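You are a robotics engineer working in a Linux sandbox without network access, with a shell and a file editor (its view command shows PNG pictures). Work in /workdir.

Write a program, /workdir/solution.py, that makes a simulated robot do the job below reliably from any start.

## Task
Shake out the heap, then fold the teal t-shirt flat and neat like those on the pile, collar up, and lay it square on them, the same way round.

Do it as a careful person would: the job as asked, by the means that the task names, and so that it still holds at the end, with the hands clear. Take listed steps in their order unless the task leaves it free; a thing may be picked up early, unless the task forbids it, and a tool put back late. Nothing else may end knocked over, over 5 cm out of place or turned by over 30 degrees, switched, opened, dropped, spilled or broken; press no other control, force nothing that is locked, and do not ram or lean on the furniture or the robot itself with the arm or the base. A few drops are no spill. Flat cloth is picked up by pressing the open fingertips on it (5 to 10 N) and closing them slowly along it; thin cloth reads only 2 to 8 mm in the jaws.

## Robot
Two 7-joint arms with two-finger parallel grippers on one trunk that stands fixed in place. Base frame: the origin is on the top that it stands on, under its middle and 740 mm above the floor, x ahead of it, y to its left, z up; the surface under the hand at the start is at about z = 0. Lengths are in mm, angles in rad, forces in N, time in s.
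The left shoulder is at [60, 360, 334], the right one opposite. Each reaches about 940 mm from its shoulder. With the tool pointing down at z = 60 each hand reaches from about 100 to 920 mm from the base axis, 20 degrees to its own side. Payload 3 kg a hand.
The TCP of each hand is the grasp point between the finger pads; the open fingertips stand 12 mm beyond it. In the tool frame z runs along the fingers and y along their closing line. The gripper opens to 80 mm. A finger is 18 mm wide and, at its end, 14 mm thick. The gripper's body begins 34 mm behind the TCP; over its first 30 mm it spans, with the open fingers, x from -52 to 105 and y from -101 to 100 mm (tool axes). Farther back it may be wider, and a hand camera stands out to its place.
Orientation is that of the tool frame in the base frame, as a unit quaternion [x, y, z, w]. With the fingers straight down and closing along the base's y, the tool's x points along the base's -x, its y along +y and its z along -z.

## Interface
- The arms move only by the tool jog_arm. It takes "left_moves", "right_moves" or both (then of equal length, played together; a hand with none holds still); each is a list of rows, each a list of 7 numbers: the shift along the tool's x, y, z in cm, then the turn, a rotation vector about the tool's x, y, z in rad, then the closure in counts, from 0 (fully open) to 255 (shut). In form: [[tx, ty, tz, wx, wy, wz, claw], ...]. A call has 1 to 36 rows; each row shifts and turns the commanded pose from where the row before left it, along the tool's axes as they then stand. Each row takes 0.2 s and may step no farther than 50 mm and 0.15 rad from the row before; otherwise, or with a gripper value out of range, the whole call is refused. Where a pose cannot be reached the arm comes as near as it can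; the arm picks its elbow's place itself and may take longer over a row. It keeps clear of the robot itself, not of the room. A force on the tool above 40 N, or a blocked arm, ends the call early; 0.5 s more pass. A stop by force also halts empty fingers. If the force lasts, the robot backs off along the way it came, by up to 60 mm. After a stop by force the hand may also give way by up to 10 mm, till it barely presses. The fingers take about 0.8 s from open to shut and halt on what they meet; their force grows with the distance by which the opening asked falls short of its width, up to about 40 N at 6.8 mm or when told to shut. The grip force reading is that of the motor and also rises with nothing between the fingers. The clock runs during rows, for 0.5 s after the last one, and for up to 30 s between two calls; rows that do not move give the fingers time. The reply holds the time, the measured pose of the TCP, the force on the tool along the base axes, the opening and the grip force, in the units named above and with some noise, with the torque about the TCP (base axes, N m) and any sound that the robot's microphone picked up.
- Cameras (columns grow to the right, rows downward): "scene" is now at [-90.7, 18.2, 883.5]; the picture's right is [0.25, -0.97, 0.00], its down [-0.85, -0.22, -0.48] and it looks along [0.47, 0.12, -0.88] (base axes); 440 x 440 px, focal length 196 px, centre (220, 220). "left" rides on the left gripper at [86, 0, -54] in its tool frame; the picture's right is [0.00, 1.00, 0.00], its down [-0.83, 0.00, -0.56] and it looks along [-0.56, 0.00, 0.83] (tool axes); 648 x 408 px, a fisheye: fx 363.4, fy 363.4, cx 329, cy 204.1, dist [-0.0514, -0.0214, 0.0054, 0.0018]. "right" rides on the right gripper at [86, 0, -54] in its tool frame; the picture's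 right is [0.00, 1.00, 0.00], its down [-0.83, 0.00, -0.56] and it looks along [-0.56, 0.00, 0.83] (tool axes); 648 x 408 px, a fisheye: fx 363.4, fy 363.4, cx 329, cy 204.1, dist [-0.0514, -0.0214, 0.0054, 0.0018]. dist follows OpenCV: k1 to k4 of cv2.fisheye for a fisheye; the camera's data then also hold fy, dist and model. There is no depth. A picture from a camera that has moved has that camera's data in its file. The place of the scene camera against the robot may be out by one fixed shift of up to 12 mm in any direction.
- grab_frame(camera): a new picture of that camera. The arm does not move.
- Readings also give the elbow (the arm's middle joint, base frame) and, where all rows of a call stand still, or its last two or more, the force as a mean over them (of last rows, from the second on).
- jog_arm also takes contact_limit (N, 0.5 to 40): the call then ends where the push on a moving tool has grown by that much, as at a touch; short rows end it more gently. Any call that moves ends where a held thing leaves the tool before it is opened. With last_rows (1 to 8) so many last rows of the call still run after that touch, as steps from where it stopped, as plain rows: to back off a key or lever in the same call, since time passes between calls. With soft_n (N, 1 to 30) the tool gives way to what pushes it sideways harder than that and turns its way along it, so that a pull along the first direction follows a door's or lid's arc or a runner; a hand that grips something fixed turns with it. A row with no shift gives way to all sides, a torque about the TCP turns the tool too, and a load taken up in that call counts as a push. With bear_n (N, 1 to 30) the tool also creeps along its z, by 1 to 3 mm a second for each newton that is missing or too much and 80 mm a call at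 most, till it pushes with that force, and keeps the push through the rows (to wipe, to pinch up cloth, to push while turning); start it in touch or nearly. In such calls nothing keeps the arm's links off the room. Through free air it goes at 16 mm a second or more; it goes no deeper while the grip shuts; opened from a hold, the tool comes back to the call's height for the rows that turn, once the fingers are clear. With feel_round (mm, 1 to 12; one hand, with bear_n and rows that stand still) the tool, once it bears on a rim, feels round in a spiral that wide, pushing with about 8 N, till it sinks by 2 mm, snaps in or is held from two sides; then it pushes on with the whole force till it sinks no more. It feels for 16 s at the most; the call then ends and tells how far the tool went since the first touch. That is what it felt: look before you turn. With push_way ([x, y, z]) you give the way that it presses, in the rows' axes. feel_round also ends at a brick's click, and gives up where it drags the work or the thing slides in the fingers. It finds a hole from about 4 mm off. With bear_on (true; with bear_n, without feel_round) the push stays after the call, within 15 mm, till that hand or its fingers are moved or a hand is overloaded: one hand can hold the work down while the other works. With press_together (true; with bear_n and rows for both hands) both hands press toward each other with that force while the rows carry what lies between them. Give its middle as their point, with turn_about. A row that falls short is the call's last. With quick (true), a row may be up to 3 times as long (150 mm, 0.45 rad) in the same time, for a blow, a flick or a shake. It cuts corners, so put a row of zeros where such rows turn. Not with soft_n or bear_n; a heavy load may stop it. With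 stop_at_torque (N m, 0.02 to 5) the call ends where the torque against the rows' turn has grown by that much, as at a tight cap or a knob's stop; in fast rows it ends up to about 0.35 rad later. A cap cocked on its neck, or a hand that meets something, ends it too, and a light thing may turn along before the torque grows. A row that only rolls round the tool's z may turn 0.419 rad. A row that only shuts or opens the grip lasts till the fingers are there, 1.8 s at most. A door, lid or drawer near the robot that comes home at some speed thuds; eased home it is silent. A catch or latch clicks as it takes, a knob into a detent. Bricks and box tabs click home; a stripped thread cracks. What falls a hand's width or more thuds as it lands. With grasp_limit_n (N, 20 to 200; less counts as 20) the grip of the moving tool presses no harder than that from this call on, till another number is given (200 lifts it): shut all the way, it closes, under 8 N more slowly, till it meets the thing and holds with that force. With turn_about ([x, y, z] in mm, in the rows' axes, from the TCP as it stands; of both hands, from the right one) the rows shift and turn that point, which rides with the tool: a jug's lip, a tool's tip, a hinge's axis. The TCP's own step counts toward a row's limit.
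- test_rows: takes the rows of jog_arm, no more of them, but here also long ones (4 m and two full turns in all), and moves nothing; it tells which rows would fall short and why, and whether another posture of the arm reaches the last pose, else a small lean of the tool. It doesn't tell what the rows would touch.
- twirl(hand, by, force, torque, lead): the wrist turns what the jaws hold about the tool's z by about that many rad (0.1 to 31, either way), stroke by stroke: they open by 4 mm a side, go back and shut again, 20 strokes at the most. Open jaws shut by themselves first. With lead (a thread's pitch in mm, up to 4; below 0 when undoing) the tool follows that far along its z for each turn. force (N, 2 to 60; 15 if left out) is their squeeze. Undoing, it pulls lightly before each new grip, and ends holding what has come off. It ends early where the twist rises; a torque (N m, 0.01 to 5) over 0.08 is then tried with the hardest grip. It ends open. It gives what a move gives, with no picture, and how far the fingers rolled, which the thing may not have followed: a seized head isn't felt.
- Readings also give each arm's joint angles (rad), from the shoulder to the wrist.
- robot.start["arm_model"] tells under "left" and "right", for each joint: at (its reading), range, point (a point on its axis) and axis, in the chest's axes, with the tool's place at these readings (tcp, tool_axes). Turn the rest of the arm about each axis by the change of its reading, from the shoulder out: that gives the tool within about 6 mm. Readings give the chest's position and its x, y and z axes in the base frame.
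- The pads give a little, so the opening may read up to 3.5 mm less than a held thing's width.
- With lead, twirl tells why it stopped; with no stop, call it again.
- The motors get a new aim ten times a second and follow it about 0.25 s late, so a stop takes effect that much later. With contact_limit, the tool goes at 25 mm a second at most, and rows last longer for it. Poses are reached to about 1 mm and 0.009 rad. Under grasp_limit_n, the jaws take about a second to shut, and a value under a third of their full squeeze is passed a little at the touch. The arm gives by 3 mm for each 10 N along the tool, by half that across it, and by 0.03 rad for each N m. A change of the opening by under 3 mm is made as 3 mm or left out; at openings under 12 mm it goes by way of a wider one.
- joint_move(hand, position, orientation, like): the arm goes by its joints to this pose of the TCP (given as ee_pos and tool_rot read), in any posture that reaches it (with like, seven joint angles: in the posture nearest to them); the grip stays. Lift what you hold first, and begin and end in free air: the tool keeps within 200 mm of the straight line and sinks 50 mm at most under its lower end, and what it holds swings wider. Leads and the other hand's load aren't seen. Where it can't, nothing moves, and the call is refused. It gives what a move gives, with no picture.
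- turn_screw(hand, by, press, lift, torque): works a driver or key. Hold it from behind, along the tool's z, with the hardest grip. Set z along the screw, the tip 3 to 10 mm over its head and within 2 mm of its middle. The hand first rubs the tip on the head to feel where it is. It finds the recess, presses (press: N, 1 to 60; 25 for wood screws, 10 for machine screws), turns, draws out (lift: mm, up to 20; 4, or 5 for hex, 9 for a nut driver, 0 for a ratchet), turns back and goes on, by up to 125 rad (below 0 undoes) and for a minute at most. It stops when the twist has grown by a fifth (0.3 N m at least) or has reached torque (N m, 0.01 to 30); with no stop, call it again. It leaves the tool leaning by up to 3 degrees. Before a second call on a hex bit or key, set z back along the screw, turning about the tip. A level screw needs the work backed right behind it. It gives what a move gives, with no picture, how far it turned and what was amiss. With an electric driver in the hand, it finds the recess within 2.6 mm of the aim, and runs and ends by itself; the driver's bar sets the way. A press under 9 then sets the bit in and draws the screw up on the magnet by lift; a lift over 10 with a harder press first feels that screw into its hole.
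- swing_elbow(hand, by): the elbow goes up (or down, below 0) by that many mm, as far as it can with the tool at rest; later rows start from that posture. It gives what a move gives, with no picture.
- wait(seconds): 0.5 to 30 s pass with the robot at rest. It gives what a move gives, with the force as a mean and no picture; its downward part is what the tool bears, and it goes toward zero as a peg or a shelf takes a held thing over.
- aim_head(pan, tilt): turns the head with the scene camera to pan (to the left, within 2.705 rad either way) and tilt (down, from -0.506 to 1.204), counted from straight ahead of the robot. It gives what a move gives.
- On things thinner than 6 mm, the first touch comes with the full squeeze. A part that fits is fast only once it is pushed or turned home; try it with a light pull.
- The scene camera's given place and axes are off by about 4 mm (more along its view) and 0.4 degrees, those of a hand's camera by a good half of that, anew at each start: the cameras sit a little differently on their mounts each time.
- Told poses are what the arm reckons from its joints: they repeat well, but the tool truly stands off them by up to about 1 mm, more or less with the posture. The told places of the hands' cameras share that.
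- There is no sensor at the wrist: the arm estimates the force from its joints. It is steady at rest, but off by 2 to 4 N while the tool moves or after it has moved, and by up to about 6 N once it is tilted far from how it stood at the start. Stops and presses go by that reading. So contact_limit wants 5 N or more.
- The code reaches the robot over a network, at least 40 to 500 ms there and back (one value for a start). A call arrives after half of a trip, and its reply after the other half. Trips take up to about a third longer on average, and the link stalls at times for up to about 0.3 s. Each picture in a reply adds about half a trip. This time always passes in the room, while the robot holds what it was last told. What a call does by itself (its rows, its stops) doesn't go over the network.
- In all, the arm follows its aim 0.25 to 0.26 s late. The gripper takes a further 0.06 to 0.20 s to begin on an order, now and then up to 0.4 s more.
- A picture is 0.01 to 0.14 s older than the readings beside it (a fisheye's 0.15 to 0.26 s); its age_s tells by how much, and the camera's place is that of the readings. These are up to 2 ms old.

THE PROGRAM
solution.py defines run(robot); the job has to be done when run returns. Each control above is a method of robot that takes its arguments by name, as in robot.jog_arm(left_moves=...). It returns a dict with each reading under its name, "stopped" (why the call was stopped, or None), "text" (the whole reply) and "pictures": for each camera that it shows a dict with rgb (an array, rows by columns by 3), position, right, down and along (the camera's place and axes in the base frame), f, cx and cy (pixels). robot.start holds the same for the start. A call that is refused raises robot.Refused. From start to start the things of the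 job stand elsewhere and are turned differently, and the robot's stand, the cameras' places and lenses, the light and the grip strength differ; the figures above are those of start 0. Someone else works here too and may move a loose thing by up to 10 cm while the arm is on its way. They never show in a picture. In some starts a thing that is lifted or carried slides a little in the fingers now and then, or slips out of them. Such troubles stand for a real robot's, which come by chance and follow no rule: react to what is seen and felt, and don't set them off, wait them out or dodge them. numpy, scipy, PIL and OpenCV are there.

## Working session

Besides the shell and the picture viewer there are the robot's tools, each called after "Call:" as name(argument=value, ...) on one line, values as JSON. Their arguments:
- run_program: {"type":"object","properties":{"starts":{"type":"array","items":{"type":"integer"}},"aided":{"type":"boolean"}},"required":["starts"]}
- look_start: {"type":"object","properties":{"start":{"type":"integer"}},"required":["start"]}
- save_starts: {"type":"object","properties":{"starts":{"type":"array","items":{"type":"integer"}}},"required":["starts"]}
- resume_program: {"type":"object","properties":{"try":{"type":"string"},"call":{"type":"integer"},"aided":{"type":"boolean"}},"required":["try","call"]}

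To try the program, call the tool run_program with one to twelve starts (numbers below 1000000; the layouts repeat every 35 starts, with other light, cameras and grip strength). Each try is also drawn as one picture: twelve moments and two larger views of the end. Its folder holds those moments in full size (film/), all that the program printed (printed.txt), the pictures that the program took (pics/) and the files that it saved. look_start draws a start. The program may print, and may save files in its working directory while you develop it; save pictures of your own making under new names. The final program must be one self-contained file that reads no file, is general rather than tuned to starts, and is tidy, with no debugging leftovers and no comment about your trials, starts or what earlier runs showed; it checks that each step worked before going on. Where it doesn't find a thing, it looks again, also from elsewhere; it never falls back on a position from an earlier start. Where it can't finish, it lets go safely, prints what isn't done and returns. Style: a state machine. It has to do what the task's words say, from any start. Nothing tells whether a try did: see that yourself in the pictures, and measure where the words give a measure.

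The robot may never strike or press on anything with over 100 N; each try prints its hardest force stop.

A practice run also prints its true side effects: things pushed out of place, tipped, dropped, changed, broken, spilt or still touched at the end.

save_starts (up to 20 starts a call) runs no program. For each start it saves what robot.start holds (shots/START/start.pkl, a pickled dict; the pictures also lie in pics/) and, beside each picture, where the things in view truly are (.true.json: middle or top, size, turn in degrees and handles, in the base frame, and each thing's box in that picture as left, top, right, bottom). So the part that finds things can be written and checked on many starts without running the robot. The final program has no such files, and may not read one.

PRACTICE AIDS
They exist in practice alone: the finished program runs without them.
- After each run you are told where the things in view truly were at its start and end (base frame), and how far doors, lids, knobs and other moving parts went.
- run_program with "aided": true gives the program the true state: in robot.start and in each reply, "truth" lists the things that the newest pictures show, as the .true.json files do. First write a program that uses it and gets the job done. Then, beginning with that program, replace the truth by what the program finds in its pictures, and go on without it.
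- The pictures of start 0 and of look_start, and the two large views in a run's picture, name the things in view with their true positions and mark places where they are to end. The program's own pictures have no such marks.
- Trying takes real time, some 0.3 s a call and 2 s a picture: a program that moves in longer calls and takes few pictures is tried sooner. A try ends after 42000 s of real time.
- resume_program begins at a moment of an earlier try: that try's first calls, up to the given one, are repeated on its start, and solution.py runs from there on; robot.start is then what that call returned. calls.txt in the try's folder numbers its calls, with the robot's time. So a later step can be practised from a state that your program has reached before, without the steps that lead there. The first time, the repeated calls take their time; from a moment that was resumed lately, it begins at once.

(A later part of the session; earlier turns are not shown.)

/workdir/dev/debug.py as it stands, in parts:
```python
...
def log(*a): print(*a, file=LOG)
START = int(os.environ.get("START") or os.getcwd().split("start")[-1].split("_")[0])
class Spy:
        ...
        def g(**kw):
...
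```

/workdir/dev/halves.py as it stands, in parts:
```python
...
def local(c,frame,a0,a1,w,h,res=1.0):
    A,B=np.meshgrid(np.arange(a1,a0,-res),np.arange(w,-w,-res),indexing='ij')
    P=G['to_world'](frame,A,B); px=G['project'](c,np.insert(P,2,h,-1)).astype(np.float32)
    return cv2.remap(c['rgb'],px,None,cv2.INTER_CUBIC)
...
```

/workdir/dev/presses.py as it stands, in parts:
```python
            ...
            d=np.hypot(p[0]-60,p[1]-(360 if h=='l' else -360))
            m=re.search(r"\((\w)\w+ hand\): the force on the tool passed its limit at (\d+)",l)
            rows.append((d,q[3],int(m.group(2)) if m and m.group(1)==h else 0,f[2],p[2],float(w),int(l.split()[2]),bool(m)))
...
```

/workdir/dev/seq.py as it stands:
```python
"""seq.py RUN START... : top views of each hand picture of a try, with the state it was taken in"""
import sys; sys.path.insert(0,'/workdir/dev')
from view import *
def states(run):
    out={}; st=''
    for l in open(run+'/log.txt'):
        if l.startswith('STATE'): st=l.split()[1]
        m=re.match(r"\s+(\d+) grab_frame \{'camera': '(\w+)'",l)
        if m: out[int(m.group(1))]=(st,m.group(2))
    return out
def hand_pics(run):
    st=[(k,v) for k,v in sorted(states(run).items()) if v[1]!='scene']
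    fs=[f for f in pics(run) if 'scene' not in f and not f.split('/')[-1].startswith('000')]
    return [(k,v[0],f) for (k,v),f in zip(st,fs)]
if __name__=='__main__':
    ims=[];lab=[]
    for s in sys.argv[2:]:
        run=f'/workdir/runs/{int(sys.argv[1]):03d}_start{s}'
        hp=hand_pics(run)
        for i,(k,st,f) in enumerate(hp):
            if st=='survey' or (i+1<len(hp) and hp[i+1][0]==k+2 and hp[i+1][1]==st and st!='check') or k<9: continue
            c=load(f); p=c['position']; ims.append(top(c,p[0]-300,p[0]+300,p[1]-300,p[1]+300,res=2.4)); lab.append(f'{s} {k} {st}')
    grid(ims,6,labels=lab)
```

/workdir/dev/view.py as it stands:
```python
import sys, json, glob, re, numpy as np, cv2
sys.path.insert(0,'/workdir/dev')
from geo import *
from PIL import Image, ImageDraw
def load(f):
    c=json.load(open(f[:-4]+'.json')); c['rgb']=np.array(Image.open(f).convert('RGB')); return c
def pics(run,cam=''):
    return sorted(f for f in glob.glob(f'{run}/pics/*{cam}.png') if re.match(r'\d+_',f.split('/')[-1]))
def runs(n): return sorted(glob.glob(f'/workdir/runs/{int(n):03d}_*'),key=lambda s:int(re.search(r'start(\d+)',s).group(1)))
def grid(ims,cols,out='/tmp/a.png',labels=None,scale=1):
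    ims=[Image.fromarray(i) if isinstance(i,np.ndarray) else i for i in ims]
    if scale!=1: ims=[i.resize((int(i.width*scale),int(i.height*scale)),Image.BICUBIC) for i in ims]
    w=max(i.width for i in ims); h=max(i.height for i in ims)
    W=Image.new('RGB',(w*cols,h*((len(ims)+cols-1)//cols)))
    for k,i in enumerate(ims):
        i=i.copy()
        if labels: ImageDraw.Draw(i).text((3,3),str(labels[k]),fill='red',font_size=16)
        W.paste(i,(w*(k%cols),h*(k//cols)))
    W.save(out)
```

View /tmp/a.png

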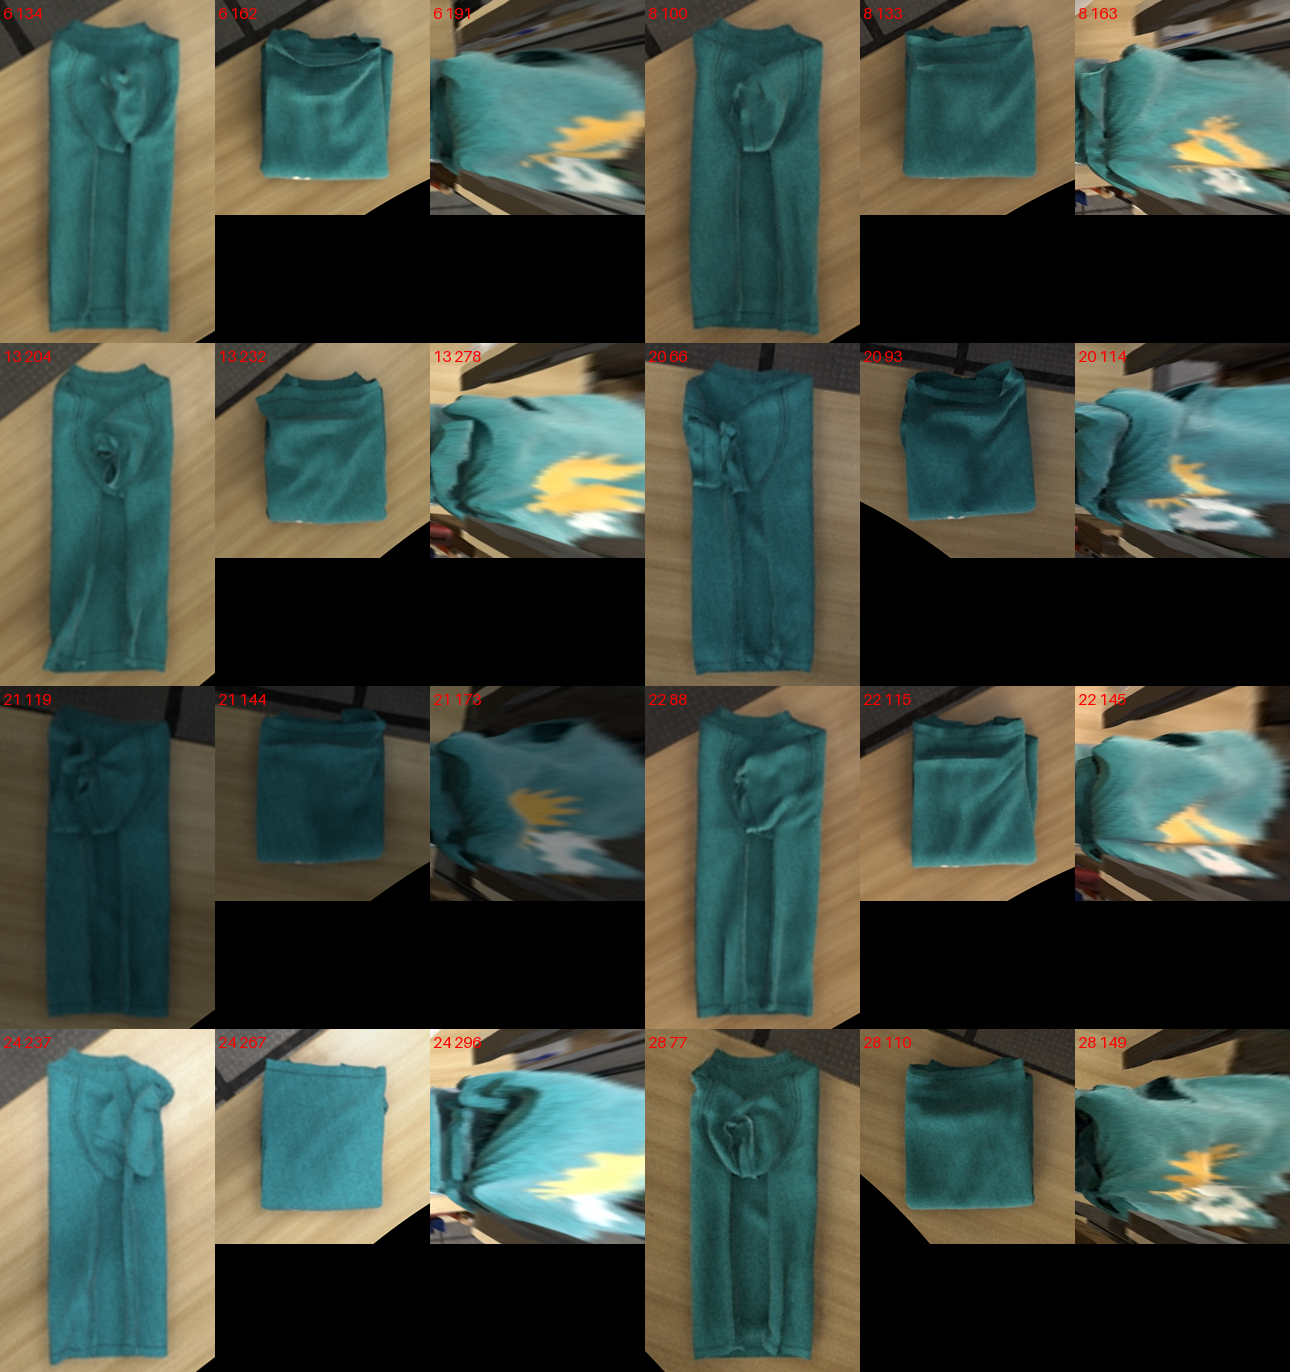

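```bash
cd /workdir && cat > dev/ends.py <<'EOF'
"""ends.py RUN: the pile from above and from its side"""
import sys; sys.path.insert(0,'/workdir/dev')
from halves import *
ims=[];lab=[]
for run in runs(sys.argv[1]):
    hp=hand_pics(run); s=run.split('start')[1]
    pl=[x for x in hp if x[1]=='check_pile']; sides=sorted(glob.glob(run+'/side_*.png'))
    if not pl: continue
    k,_,f=pl[-2] if sides else pl[-1]
    fs=sorted(glob.glob(run+'/job_*.pkl')); J=pickle.load(open([g for g in fs if int(g[-7:-4])<k][-1],'rb'))
    a=local(load(f),J['pile']+(0,0,np.pi),-150,150,150,70,1.2)
    if sides: a=np.hstack([a,np.array(Image.open(sides[-1]).convert('RGB'))[0:250,80:580]])
    ims.append(a); lab.append(f'{s} {k}')
grid(ims,2 if sides else 5,labels=lab)
EOF
python3 dev/ends.py 19
```

```text
(no output)
```

View /tmp/a.png

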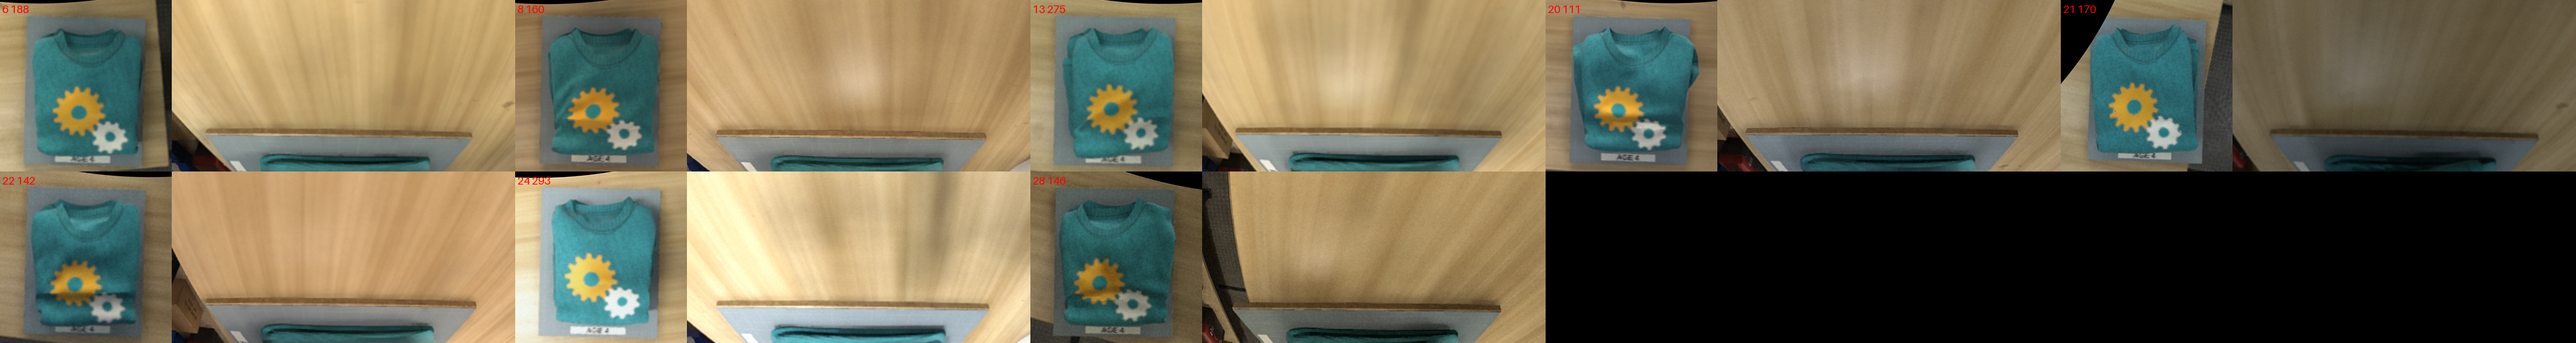

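```bash
cd /workdir && sed -i 's/\[0:250,80:580\]/[::-1,::-1][0:250,80:580]/; s/grid(ims,2 if sides else 5/grid(ims,2 if ims[0].shape[1]>400 else 5/' dev/ends.py && python3 dev/ends.py 19
```

```text
(no output)
```

View /tmp/a.png

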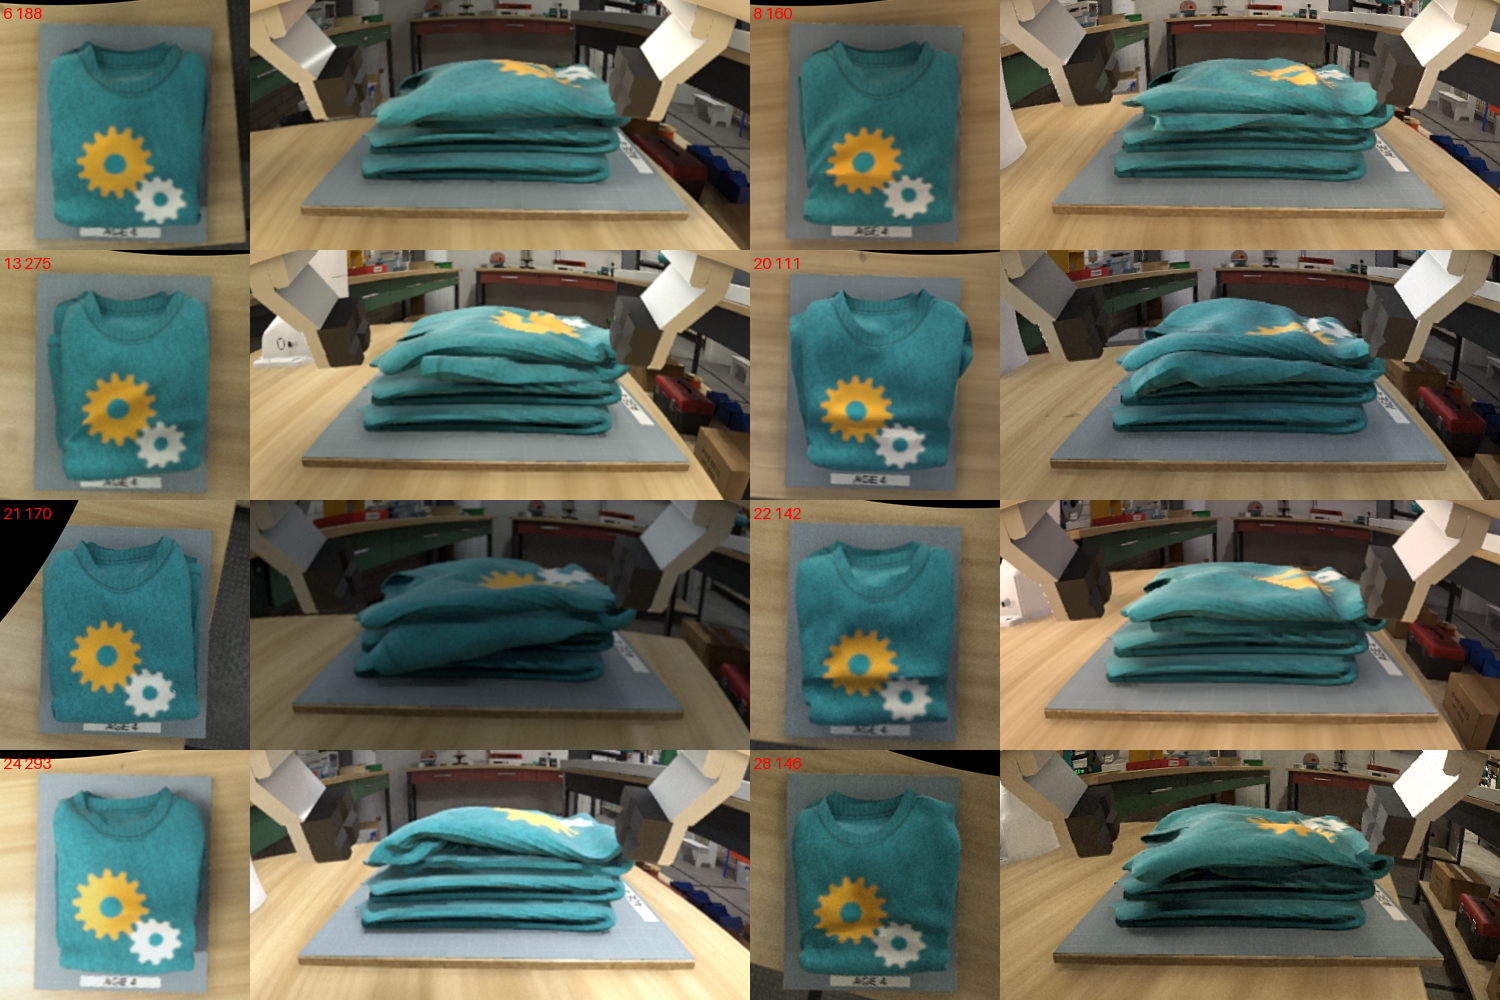

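```bash
cd /workdir && cat > dev/tr.py <<'EOF'
"""tr.py RUN START [N]: the calls before each trouble, briefly"""
import sys,re
L=open(f'/workdir/runs/{int(sys.argv[1]):03d}_start{sys.argv[2]}/log.txt').read().split('\n'); N=int(sys.argv[3]) if sys.argv[3:] else 2
def short(l):
    l=re.sub(r" real \d+","",l); l=re.sub(r"\(the readings.*?measured one","",l); l=re.sub(r"array|\s+(?=[\],\s])|'","",l); l=re.sub(r"\{'(left|right)_.*","",l)
    return l[:330]
last=0
for i,l in enumerate(L):
    if l.startswith('TROUBLE') or ('passed its limit' in l and not L[i+1].startswith('TROUBLE')):
        st=[x for x in L[:i] if x.startswith('STATE')][-1]; j=L.index(st)
        print('##',st[6:st.index(' real')],'|',l[:50] if l.startswith('TR') else 'jolt')
        for x in [x for x in L[j:i] if re.match(r'\s+(hold|search|chose)',x)][-2:]: print(short(x))
        for x in [x for x in L[j:i+1] if re.match(r'\s+\d+ (jog|joint)',x)][-N:]: print(short(x))
EOF
python3 dev/tr.py 19 2 2 | head -24; echo; python3 dev/tr.py 19 30 0 | grep -v jog | head -8; grep -E "^   pile" runs/019_start30/log.txt | tail -9 | head -3; for s in 8 24 21; do python3 dev/tr.py 19 $s 2; done
```

```text
## fold_side call 75 t 206.3 | TROUBLE stopped in row 1 (left hand): the force on
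 hold [0.11] {left: ([188.81, 136.22, 16., -1.11, 0.2, 0.]), right: ([ 268.35, -173.36, 16., 2.03, 0.2, 0.])}
 86 jog 1 t 221.8 (l, [189, 135, 15], 35.7, [0, -2, 4], q, [1.2, 0.2, -0.1, 3.0, 0.1, 0.1, -0.1]) (r, [268, -172, 16], 35.7, [0, -1, 3], q, [0.8, 0.3, -0.2, 2.9, -1.2, 0.2, -0.2]) 
 87 jog 1 t 222.6 stopped in row 1 (left hand): the force on the tool passed its limit at 47 N (l, [190, 136, 15], 35.7, [0, -2, 4], q, [1.2, 0.2, -0.1, 3.0, 0.1, 0.1, -0.1]) (r, [268, -172, 16], 35.7, [0, 0, 1], q, [0.8, 0.3, -0.2, 2.9, -1.2, 0.2, -0.2]) 
## fold_side call 94 t 237.8 | TROUBLE stopped in row 1 (right hand): the force o
 hold [-4.75] {left: ([194.18, 135.49, 16., -1.11, 0.2, 0.]), right: ([ 272.57, -167.5, 16., 2.03, 0.4, 0.])}
 107 jog 1 t 253.3 (l, [195, 134, 16], 35.9, [0, -2, 3], q, [0.4, 0.3, 0.4, 2.9, -0.8, 0.2, 0.5]) (r, [272, -164, 17], 35.7, [0, 0, 2], q, [0.0, 0.4, 0.7, 2.8, -1.3, 0.6, -0.0]) 
 108 jog 1 t 254.4 stopped in row 1 (right hand): the force on the tool passed its limit at 48 N (l, [195, 134, 16], 35.9, [0, 0, 3], q, [0.4, 0.3, 0.4, 2.9, -0.8, 0.2, 0.5]) (r, [271, -163, 17], 35.7, [0, 0, 1], q, [0.0, 0.4, 0.7, 2.8, -1.3, 0.6, -0.0]) 
## fold_side call 115 t 269.3 | TROUBLE stopped in row 1 (right hand): the force o
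 hold [-4.75] {left: ([194.18, 135.49, 16., -1.11, 0.4, 0.]), right: ([ 272.56, -165.78, 16., 2.03, 0.2, 0.])}
 127 jog 1 t 283.8 (l, [196, 132, 17], 35.9, [0, -2, 3], q, [0.3, 0.3, 0.6, 2.8, -0.5, 0.5, 0.3]) (r, [272, -165, 16], 36.3, [0, 0, 1], q, [0.2, 0.3, 0.4, 2.8, -1.4, 0.3, -0.1]) 
 128 jog 1 t 285.1 stopped in row 1 (right hand): the force on the tool passed its limit at 45 N (l, [196, 132, 17], 35.9, [1, -3, 3], q, [0.3, 0.3, 0.6, 2.8, -0.5, 0.5, 0.3]) (r, [272, -164, 16], 36.3, [0, 0, 1], q, [0.2, 0.3, 0.4, 2.8, -1.4, 0.3, -0.1]) 
## turn_over call 212 t 495.8 | TROUBLE the right hand has no cloth
 search [372.39 -98.17 1.99] -7.5 cpu 6.6
 hold [0.25] {left: ([358.4, 244.38, 16., -0.68, 0.2, 0.]), right: ([576.58, 69.93, 16., -0.68, 0., 0.])}
 222 jog 1 t 514.1 (l, [359, 244, 17], 30.0, [0, -2, 6], q, [-0.5, 0.4, 0.7, 2.7, -0.9, 0.4, 0.4]) 
 223 jog 5 t 521.4 (l, [359, 244, 17], 3.6, [0, -1, 4], q, [-0.5, 0.4, 0.7, 2.7, -0.9, 0.4, 0.4]) (r, [577, 71, 21], 0.0, [2, 1, 4], q, [0.8, 0.8, -0.2, 1.7, 0.2, 0.7, 1.3]) 

## carry call 196 t 464.3 | TROUBLE the arms cannot reach
 hold [-34.43] {left: ([461.55, 52.38, 23., -2.02, -0.17, -0.]), right: ([401.5, -73.34, 23., 1.13, -0.11, 0.])}
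## carry call 204 t 478.1 | TROUBLE the arms cannot reach
 hold [-33.27] {left: ([462.62, 52.04, 23., -2.03, -0.17, -0.]), right: ([401.48, -73.15, 23., 1.12, -0.11, 0.])}
## carry call 212 t 489.8 | TROUBLE the arms cannot reach
 hold [-33.26] {left: ([461.8, 53.26, 23., -2.02, -0.17, -0.]), right: ([401.7, -72.57, 23., 1.13, -0.11, 0.])}
   pile [377.51 461.18  -0.31] frame [518.98 -53.3   -0.45] [175.]
   pile [377.51 461.18  -0.31] frame [518.98 -53.3   -0.45] [175.]
   pile [377.51 461.18  -0.31] frame [518.98 -53.3   -0.45] [175.]
## fold_side call 78 t 207.7 | jolt
 hold [30.17] {left: ([172.9, -65.23, 16., -0.54, 0.4, 0.]), right: ([ 391.57, -289.53, 16., -0.54, 0.2, 0.])}
 93 jog 1 t 224.4 (r, [393, -290, 15], 35.3, [-5, -2, 35], q, [-0.2, 0.3, 0.3, 2.8, 0.1, 0.2, 0.6]) 
 94 jog 5 t 225.5 stopped in row 2 (right hand): the force on the tool passed its limit at 48 N (l, [176, -66, 17], 24.3, [0, 2, 1], q, [0.6, 0.6, 0.6, 2.3, -0.2, 0.7, 0.8]) (r, [394, -290, 16], 23.9, [0, -1, 4], q, [-0.2, 0.3, 0.3, 2.8, 0.1, 0.2, 0.6]) 
## fold_side call 56 t 171.5 | jolt
 hold [35.47] {left: ([336.45, 189.37, 16., -0.56, 0.2, 0.]), right: ([619.92, 102.51, 16., 2.58, 0., 0.])}
 76 jog 1 t 193.2 (l, [338, 189, 16], 36.4, [-1, 4, 9], q, [-0.3, 0.4, 0.7, 2.7, -0.8, 0.4, 0.6]) 
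 77 jog 5 t 198.2 stopped in row 4 (left hand): the force on the tool passed its limit at 51 N (l, [338, 189, 16], 3.4, [-1, 2, 5], q, [-0.3, 0.4, 0.7, 2.7, -0.8, 0.4, 0.6]) (r, [620, 103, 15], 3.8, [-1, 2, 2], q, [0.2, 1.2, 0.7, 1.3, -0.8, 0.9, -1.5]) 
## fold_side call 100 t 273.0 | jolt
 hold [35.23] {left: ([206.43, 38.33, 16., -0.62, 0.2, 0.]), right: ([ 412.57, -202.15, 16., 2.52, 0., 0.])}
 112 jog 1 t 287.7 (l, [208, 38, 16], 36.4, [-3, 0, 14], q, [1.0, 0.3, 0.1, 2.7, 0.2, 0.3, 0.3]) (r, [413, -203, 14], 35.6, [-1, -1, 6], q, [0.3, 0.4, 0.1, 2.7, -0.3, 0.1, -1.9]) 
 113 jog 5 t 296.1 stopped in row 5 (left hand): the force on the tool passed its limit at 47 N (l, [208, 38, 16], 3.6, [-1, 1, 7], q, [1.0, 0.3, 0.1, 2.7, 0.2, 0.3, 0.3]) (r, [413, -202, 15], 4.0, [0, -1, 1], q, [0.3, 0.4, 0.0, 2.7, -0.3, 0.1, -1.9]) 
```

```bash
cd /workdir && python3 dev/seq.py 19 13 24 2
```

```text
(no output)
```

View /tmp/a.png

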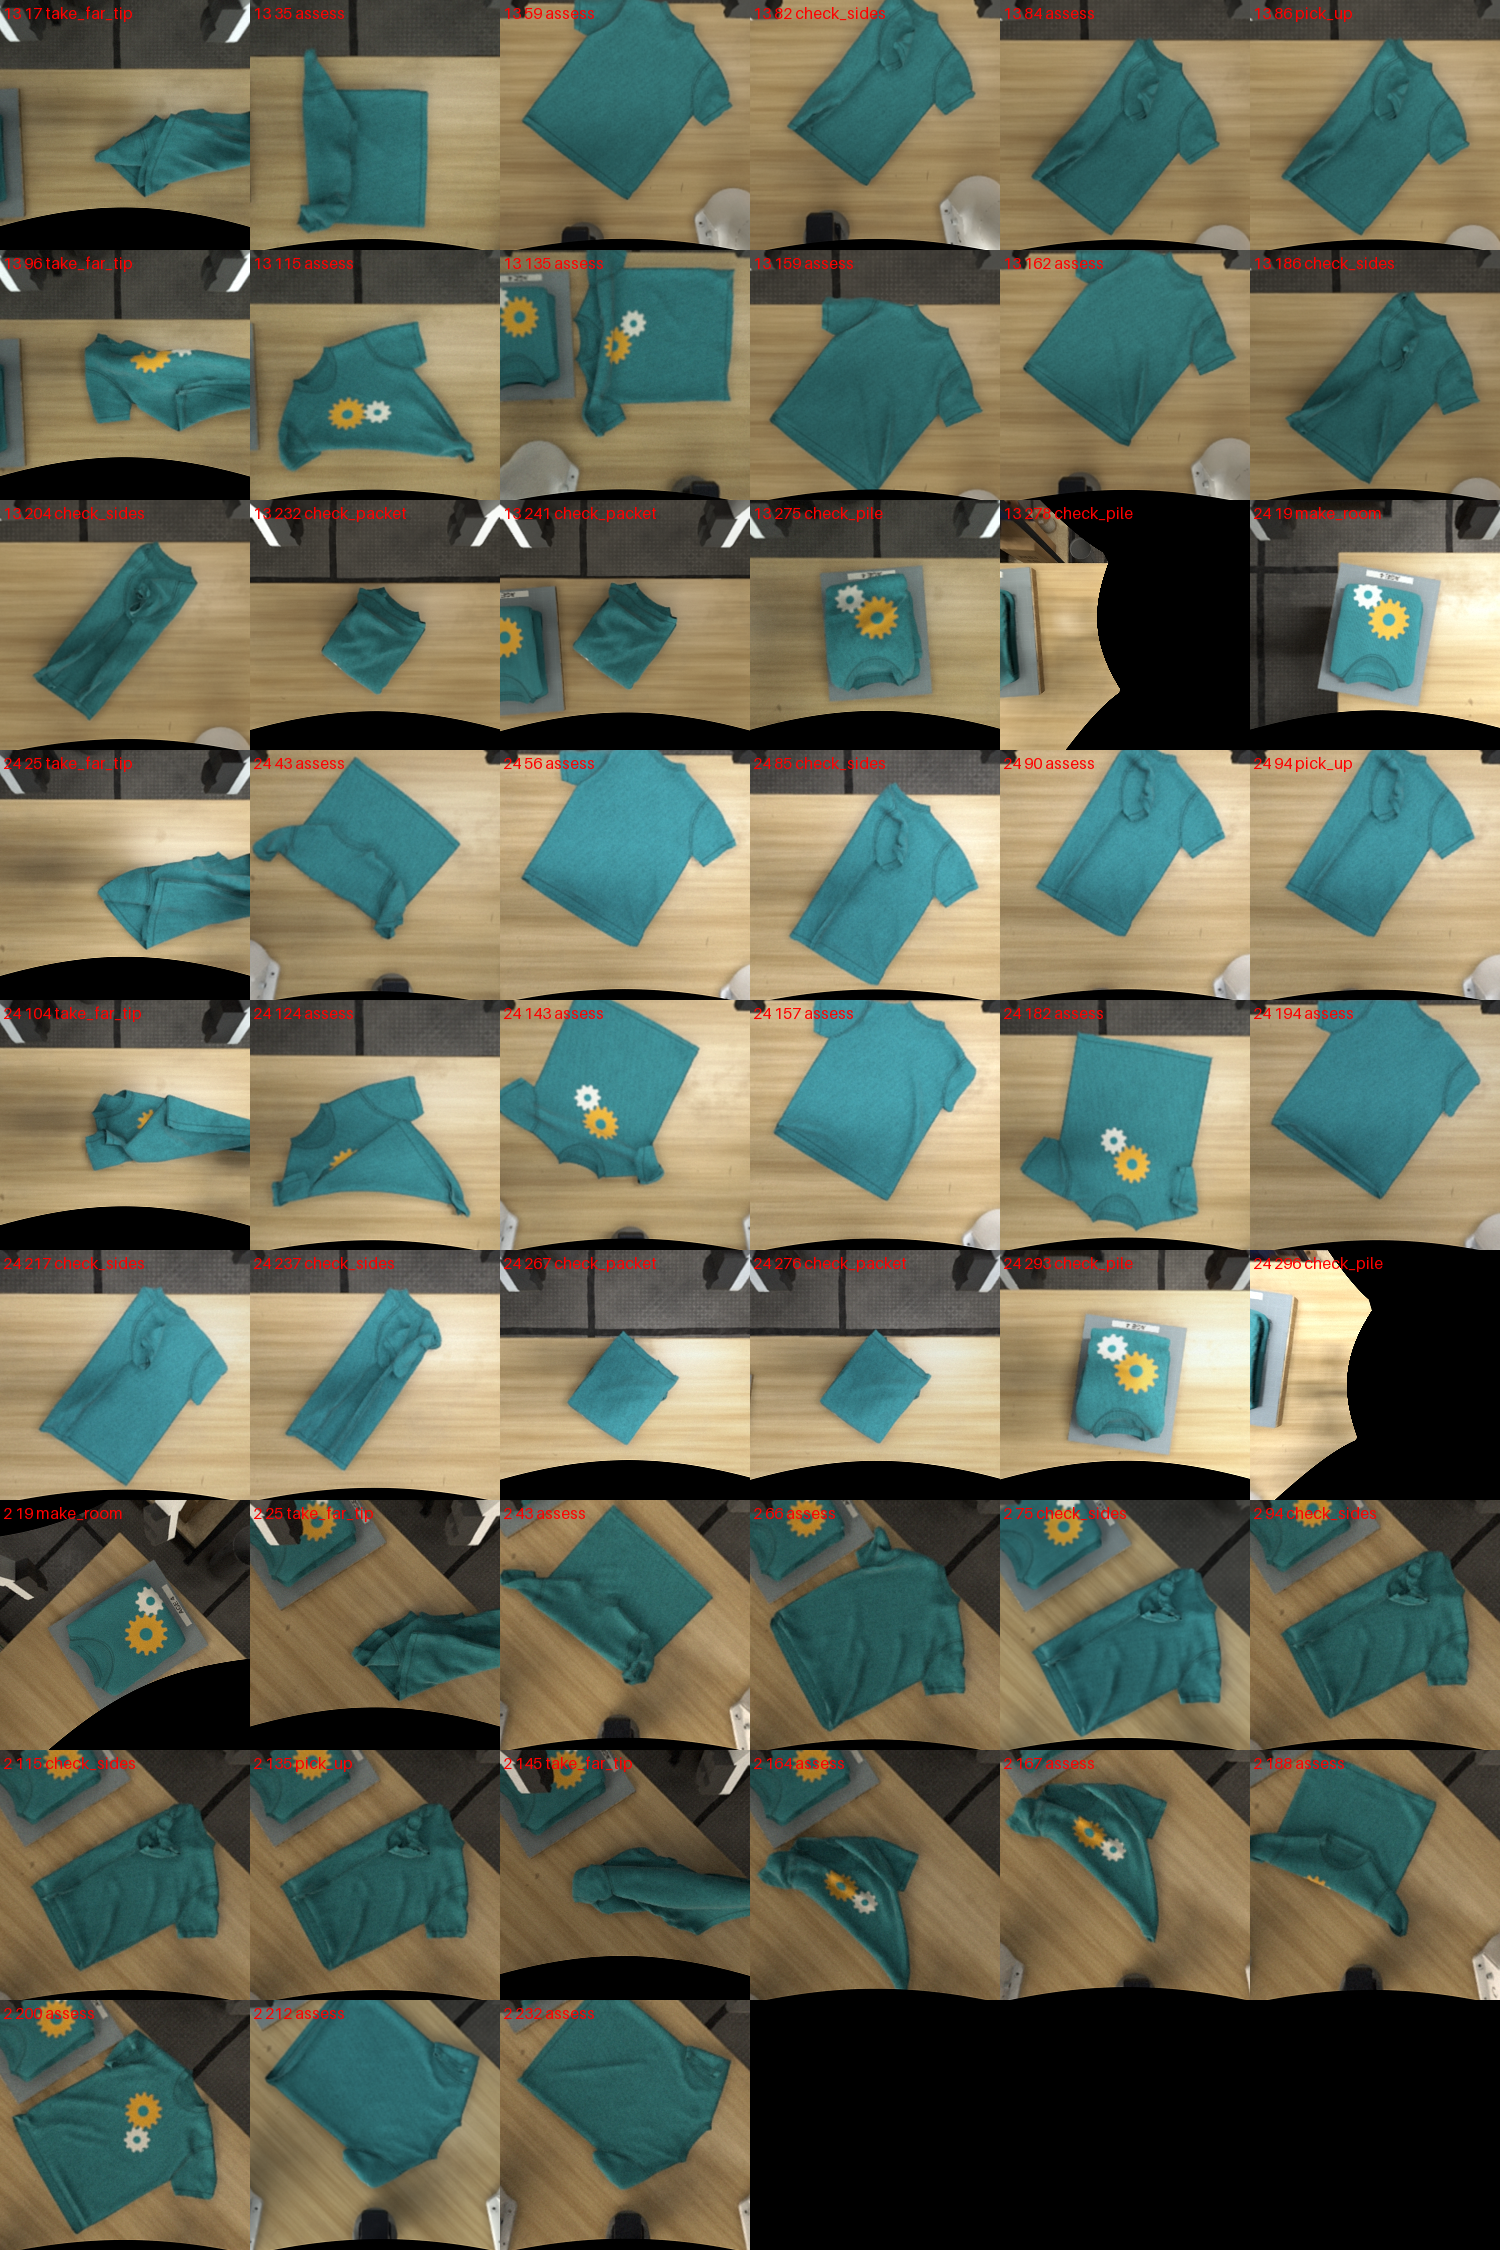

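```bash
cd /workdir && python3 - <<'EOF'
import re,ast
for s,a,b in ((2,78,87),(8,81,94),(24,60,77),(21,103,113),(22,38,52)):
    out=[]
    for l in open(f'runs/019_start{s}/log.txt'):
        m=re.match(r"\s+(\d+) jog (\d+)",l)
        if m and a<=int(m.group(1))<=b:
            H=re.findall(r"\('(.)', (\[.*?\]), ([\d.]+), (\[.*?\]), 'q'",l)
            out.append(m.group(2)+':'+'/'.join(f"{h}{ast.literal_eval(p)[2]},{ast.literal_eval(f)[2]}N" for h,p,w,f in H)+('!' if 'stopped' in l else ''))
    print(s,' '.join(out))
EOF
grep -h "sides" runs/019_start13/log.txt runs/019_start24/log.txt | grep -v STATE | cut -c1-140; sed -n 78,80p runs/019_start2/calls.txt | cut -c1-200; ls runs/019_start2
```

```text
2 1:l22,2N/r21,0N 1:l21,3N/r20,1N 1:l21,3N/r19,0N 1:l19,2N/r18,0N 1:l18,1N/r17,0N 1:l17,1N/r16,2N 1:l16,0N/r16,3N 1:l16,1N/r16,3N 1:l15,4N/r16,3N 1:l15,4N/r16,1N!
8 1:l22,0N/r21,1N 1:l21,0N/r20,2N 1:l20,1N/r19,2N 1:l19,0N/r18,1N 1:l18,1N/r17,2N 1:l18,2N/r16,3N 1:l17,3N/r16,3N 1:l17,4N/r16,4N 1:l17,4N/r16,4N 1:l17,6N/r16,4N 1:r16,9N 1:l17,7N 1:r15,35N 5:l17,1N/r16,4N!
24 1:l22,4N/r18,1N 1:l22,4N/r17,1N 1:l21,2N/r16,2N 1:l21,2N/r15,2N 1:l20,3N/r15,2N 1:l20,3N/r15,3N 1:l20,3N/r15,3N 1:l19,3N/r14,4N 1:l19,3N/r14,4N 1:l18,1N/r14,5N 1:l17,2N 1:l16,3N 1:l16,3N 1:l16,4N 1:l16,4N 1:l16,5N 1:l16,9N 5:l16,5N/r15,2N!
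21 1:l20,1N/r20,1N 1:l19,0N/r19,1N 1:l18,1N/r18,1N 1:l17,1N/r17,1N 1:l17,2N/r16,1N 1:l16,4N/r15,2N 1:l16,4N/r15,3N 1:l16,4N/r15,4N 1:l16,4N/r15,4N 1:l16,14N/r14,6N 5:l16,7N/r15,1N!
22 6:l14,5N/r16,4N 6:l14,8N/r16,6N 5:l15,3N/r16,3N 18:l477,0N/r478,-1N 15:l21,0N/r23,2N 1:l21,-1N/r23,1N 3:l111,-1N/r110,-2N 18:l381,-1N/r514,0N 3:l381,-2N/r513,1N 22:l110,0N/r112,1N 4:l21,-1N/r21,1N 1:l20,-1N/r19,1N
   sides [1] [[76, 73, 66, 67, 68], [158, 162, 165, 226, 176]] collar [[430, 46], [423, -46]]
   sides [1] [[79, 74, 72, 73, 74], [157, 155, 157, 224, 182]] collar [[429, 48], [432, -48]]
   sides [1, -1] [[83, 80, 78, 77, 76], [82, 84, 86, 90, 88]] collar [[430, 48], [430, -48]]
   sides [1] [[74, 72, 69, 67, 67], [162, 164, 168, 231, 199]] collar [[442, 45], [433, -46]]
   sides [1] [[89, 86, 84, 84, 85], [157, 157, 156, 185, 186]] collar [[431, 52], [421, -17]]
   sides [1, -1] [[82, 82, 82, 82, 82], [83, 82, 81, 77, 91]] collar [[434, 50], [424, -17]]
78 214.7 s jog_arm
79 215.5 s jog_arm
80 216.3 s jog_arm
calls.txt
film
film.png
job_000.pkl
job_005.pkl
job_011.pkl
job_019.pkl
job_023.pkl
job_030.pkl
job_039.pkl
job_043.pkl
job_064.pkl
job_066.pkl
job_073.pkl
job_075.pkl
job_087.pkl
job_091.pkl
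job_094.pkl
job_108.pkl
job_112.pkl
job_115.pkl
job_128.pkl
job_132.pkl
job_139.pkl
job_143.pkl
job_149.pkl
job_161.pkl
job_167.pkl
job_172.pkl
job_184.pkl
job_188.pkl
job_197.pkl
job_200.pkl
job_208.pkl
job_212.pkl
job_223.pkl
job_227.pkl
log.txt
pics
printed.txt
solution.py
```

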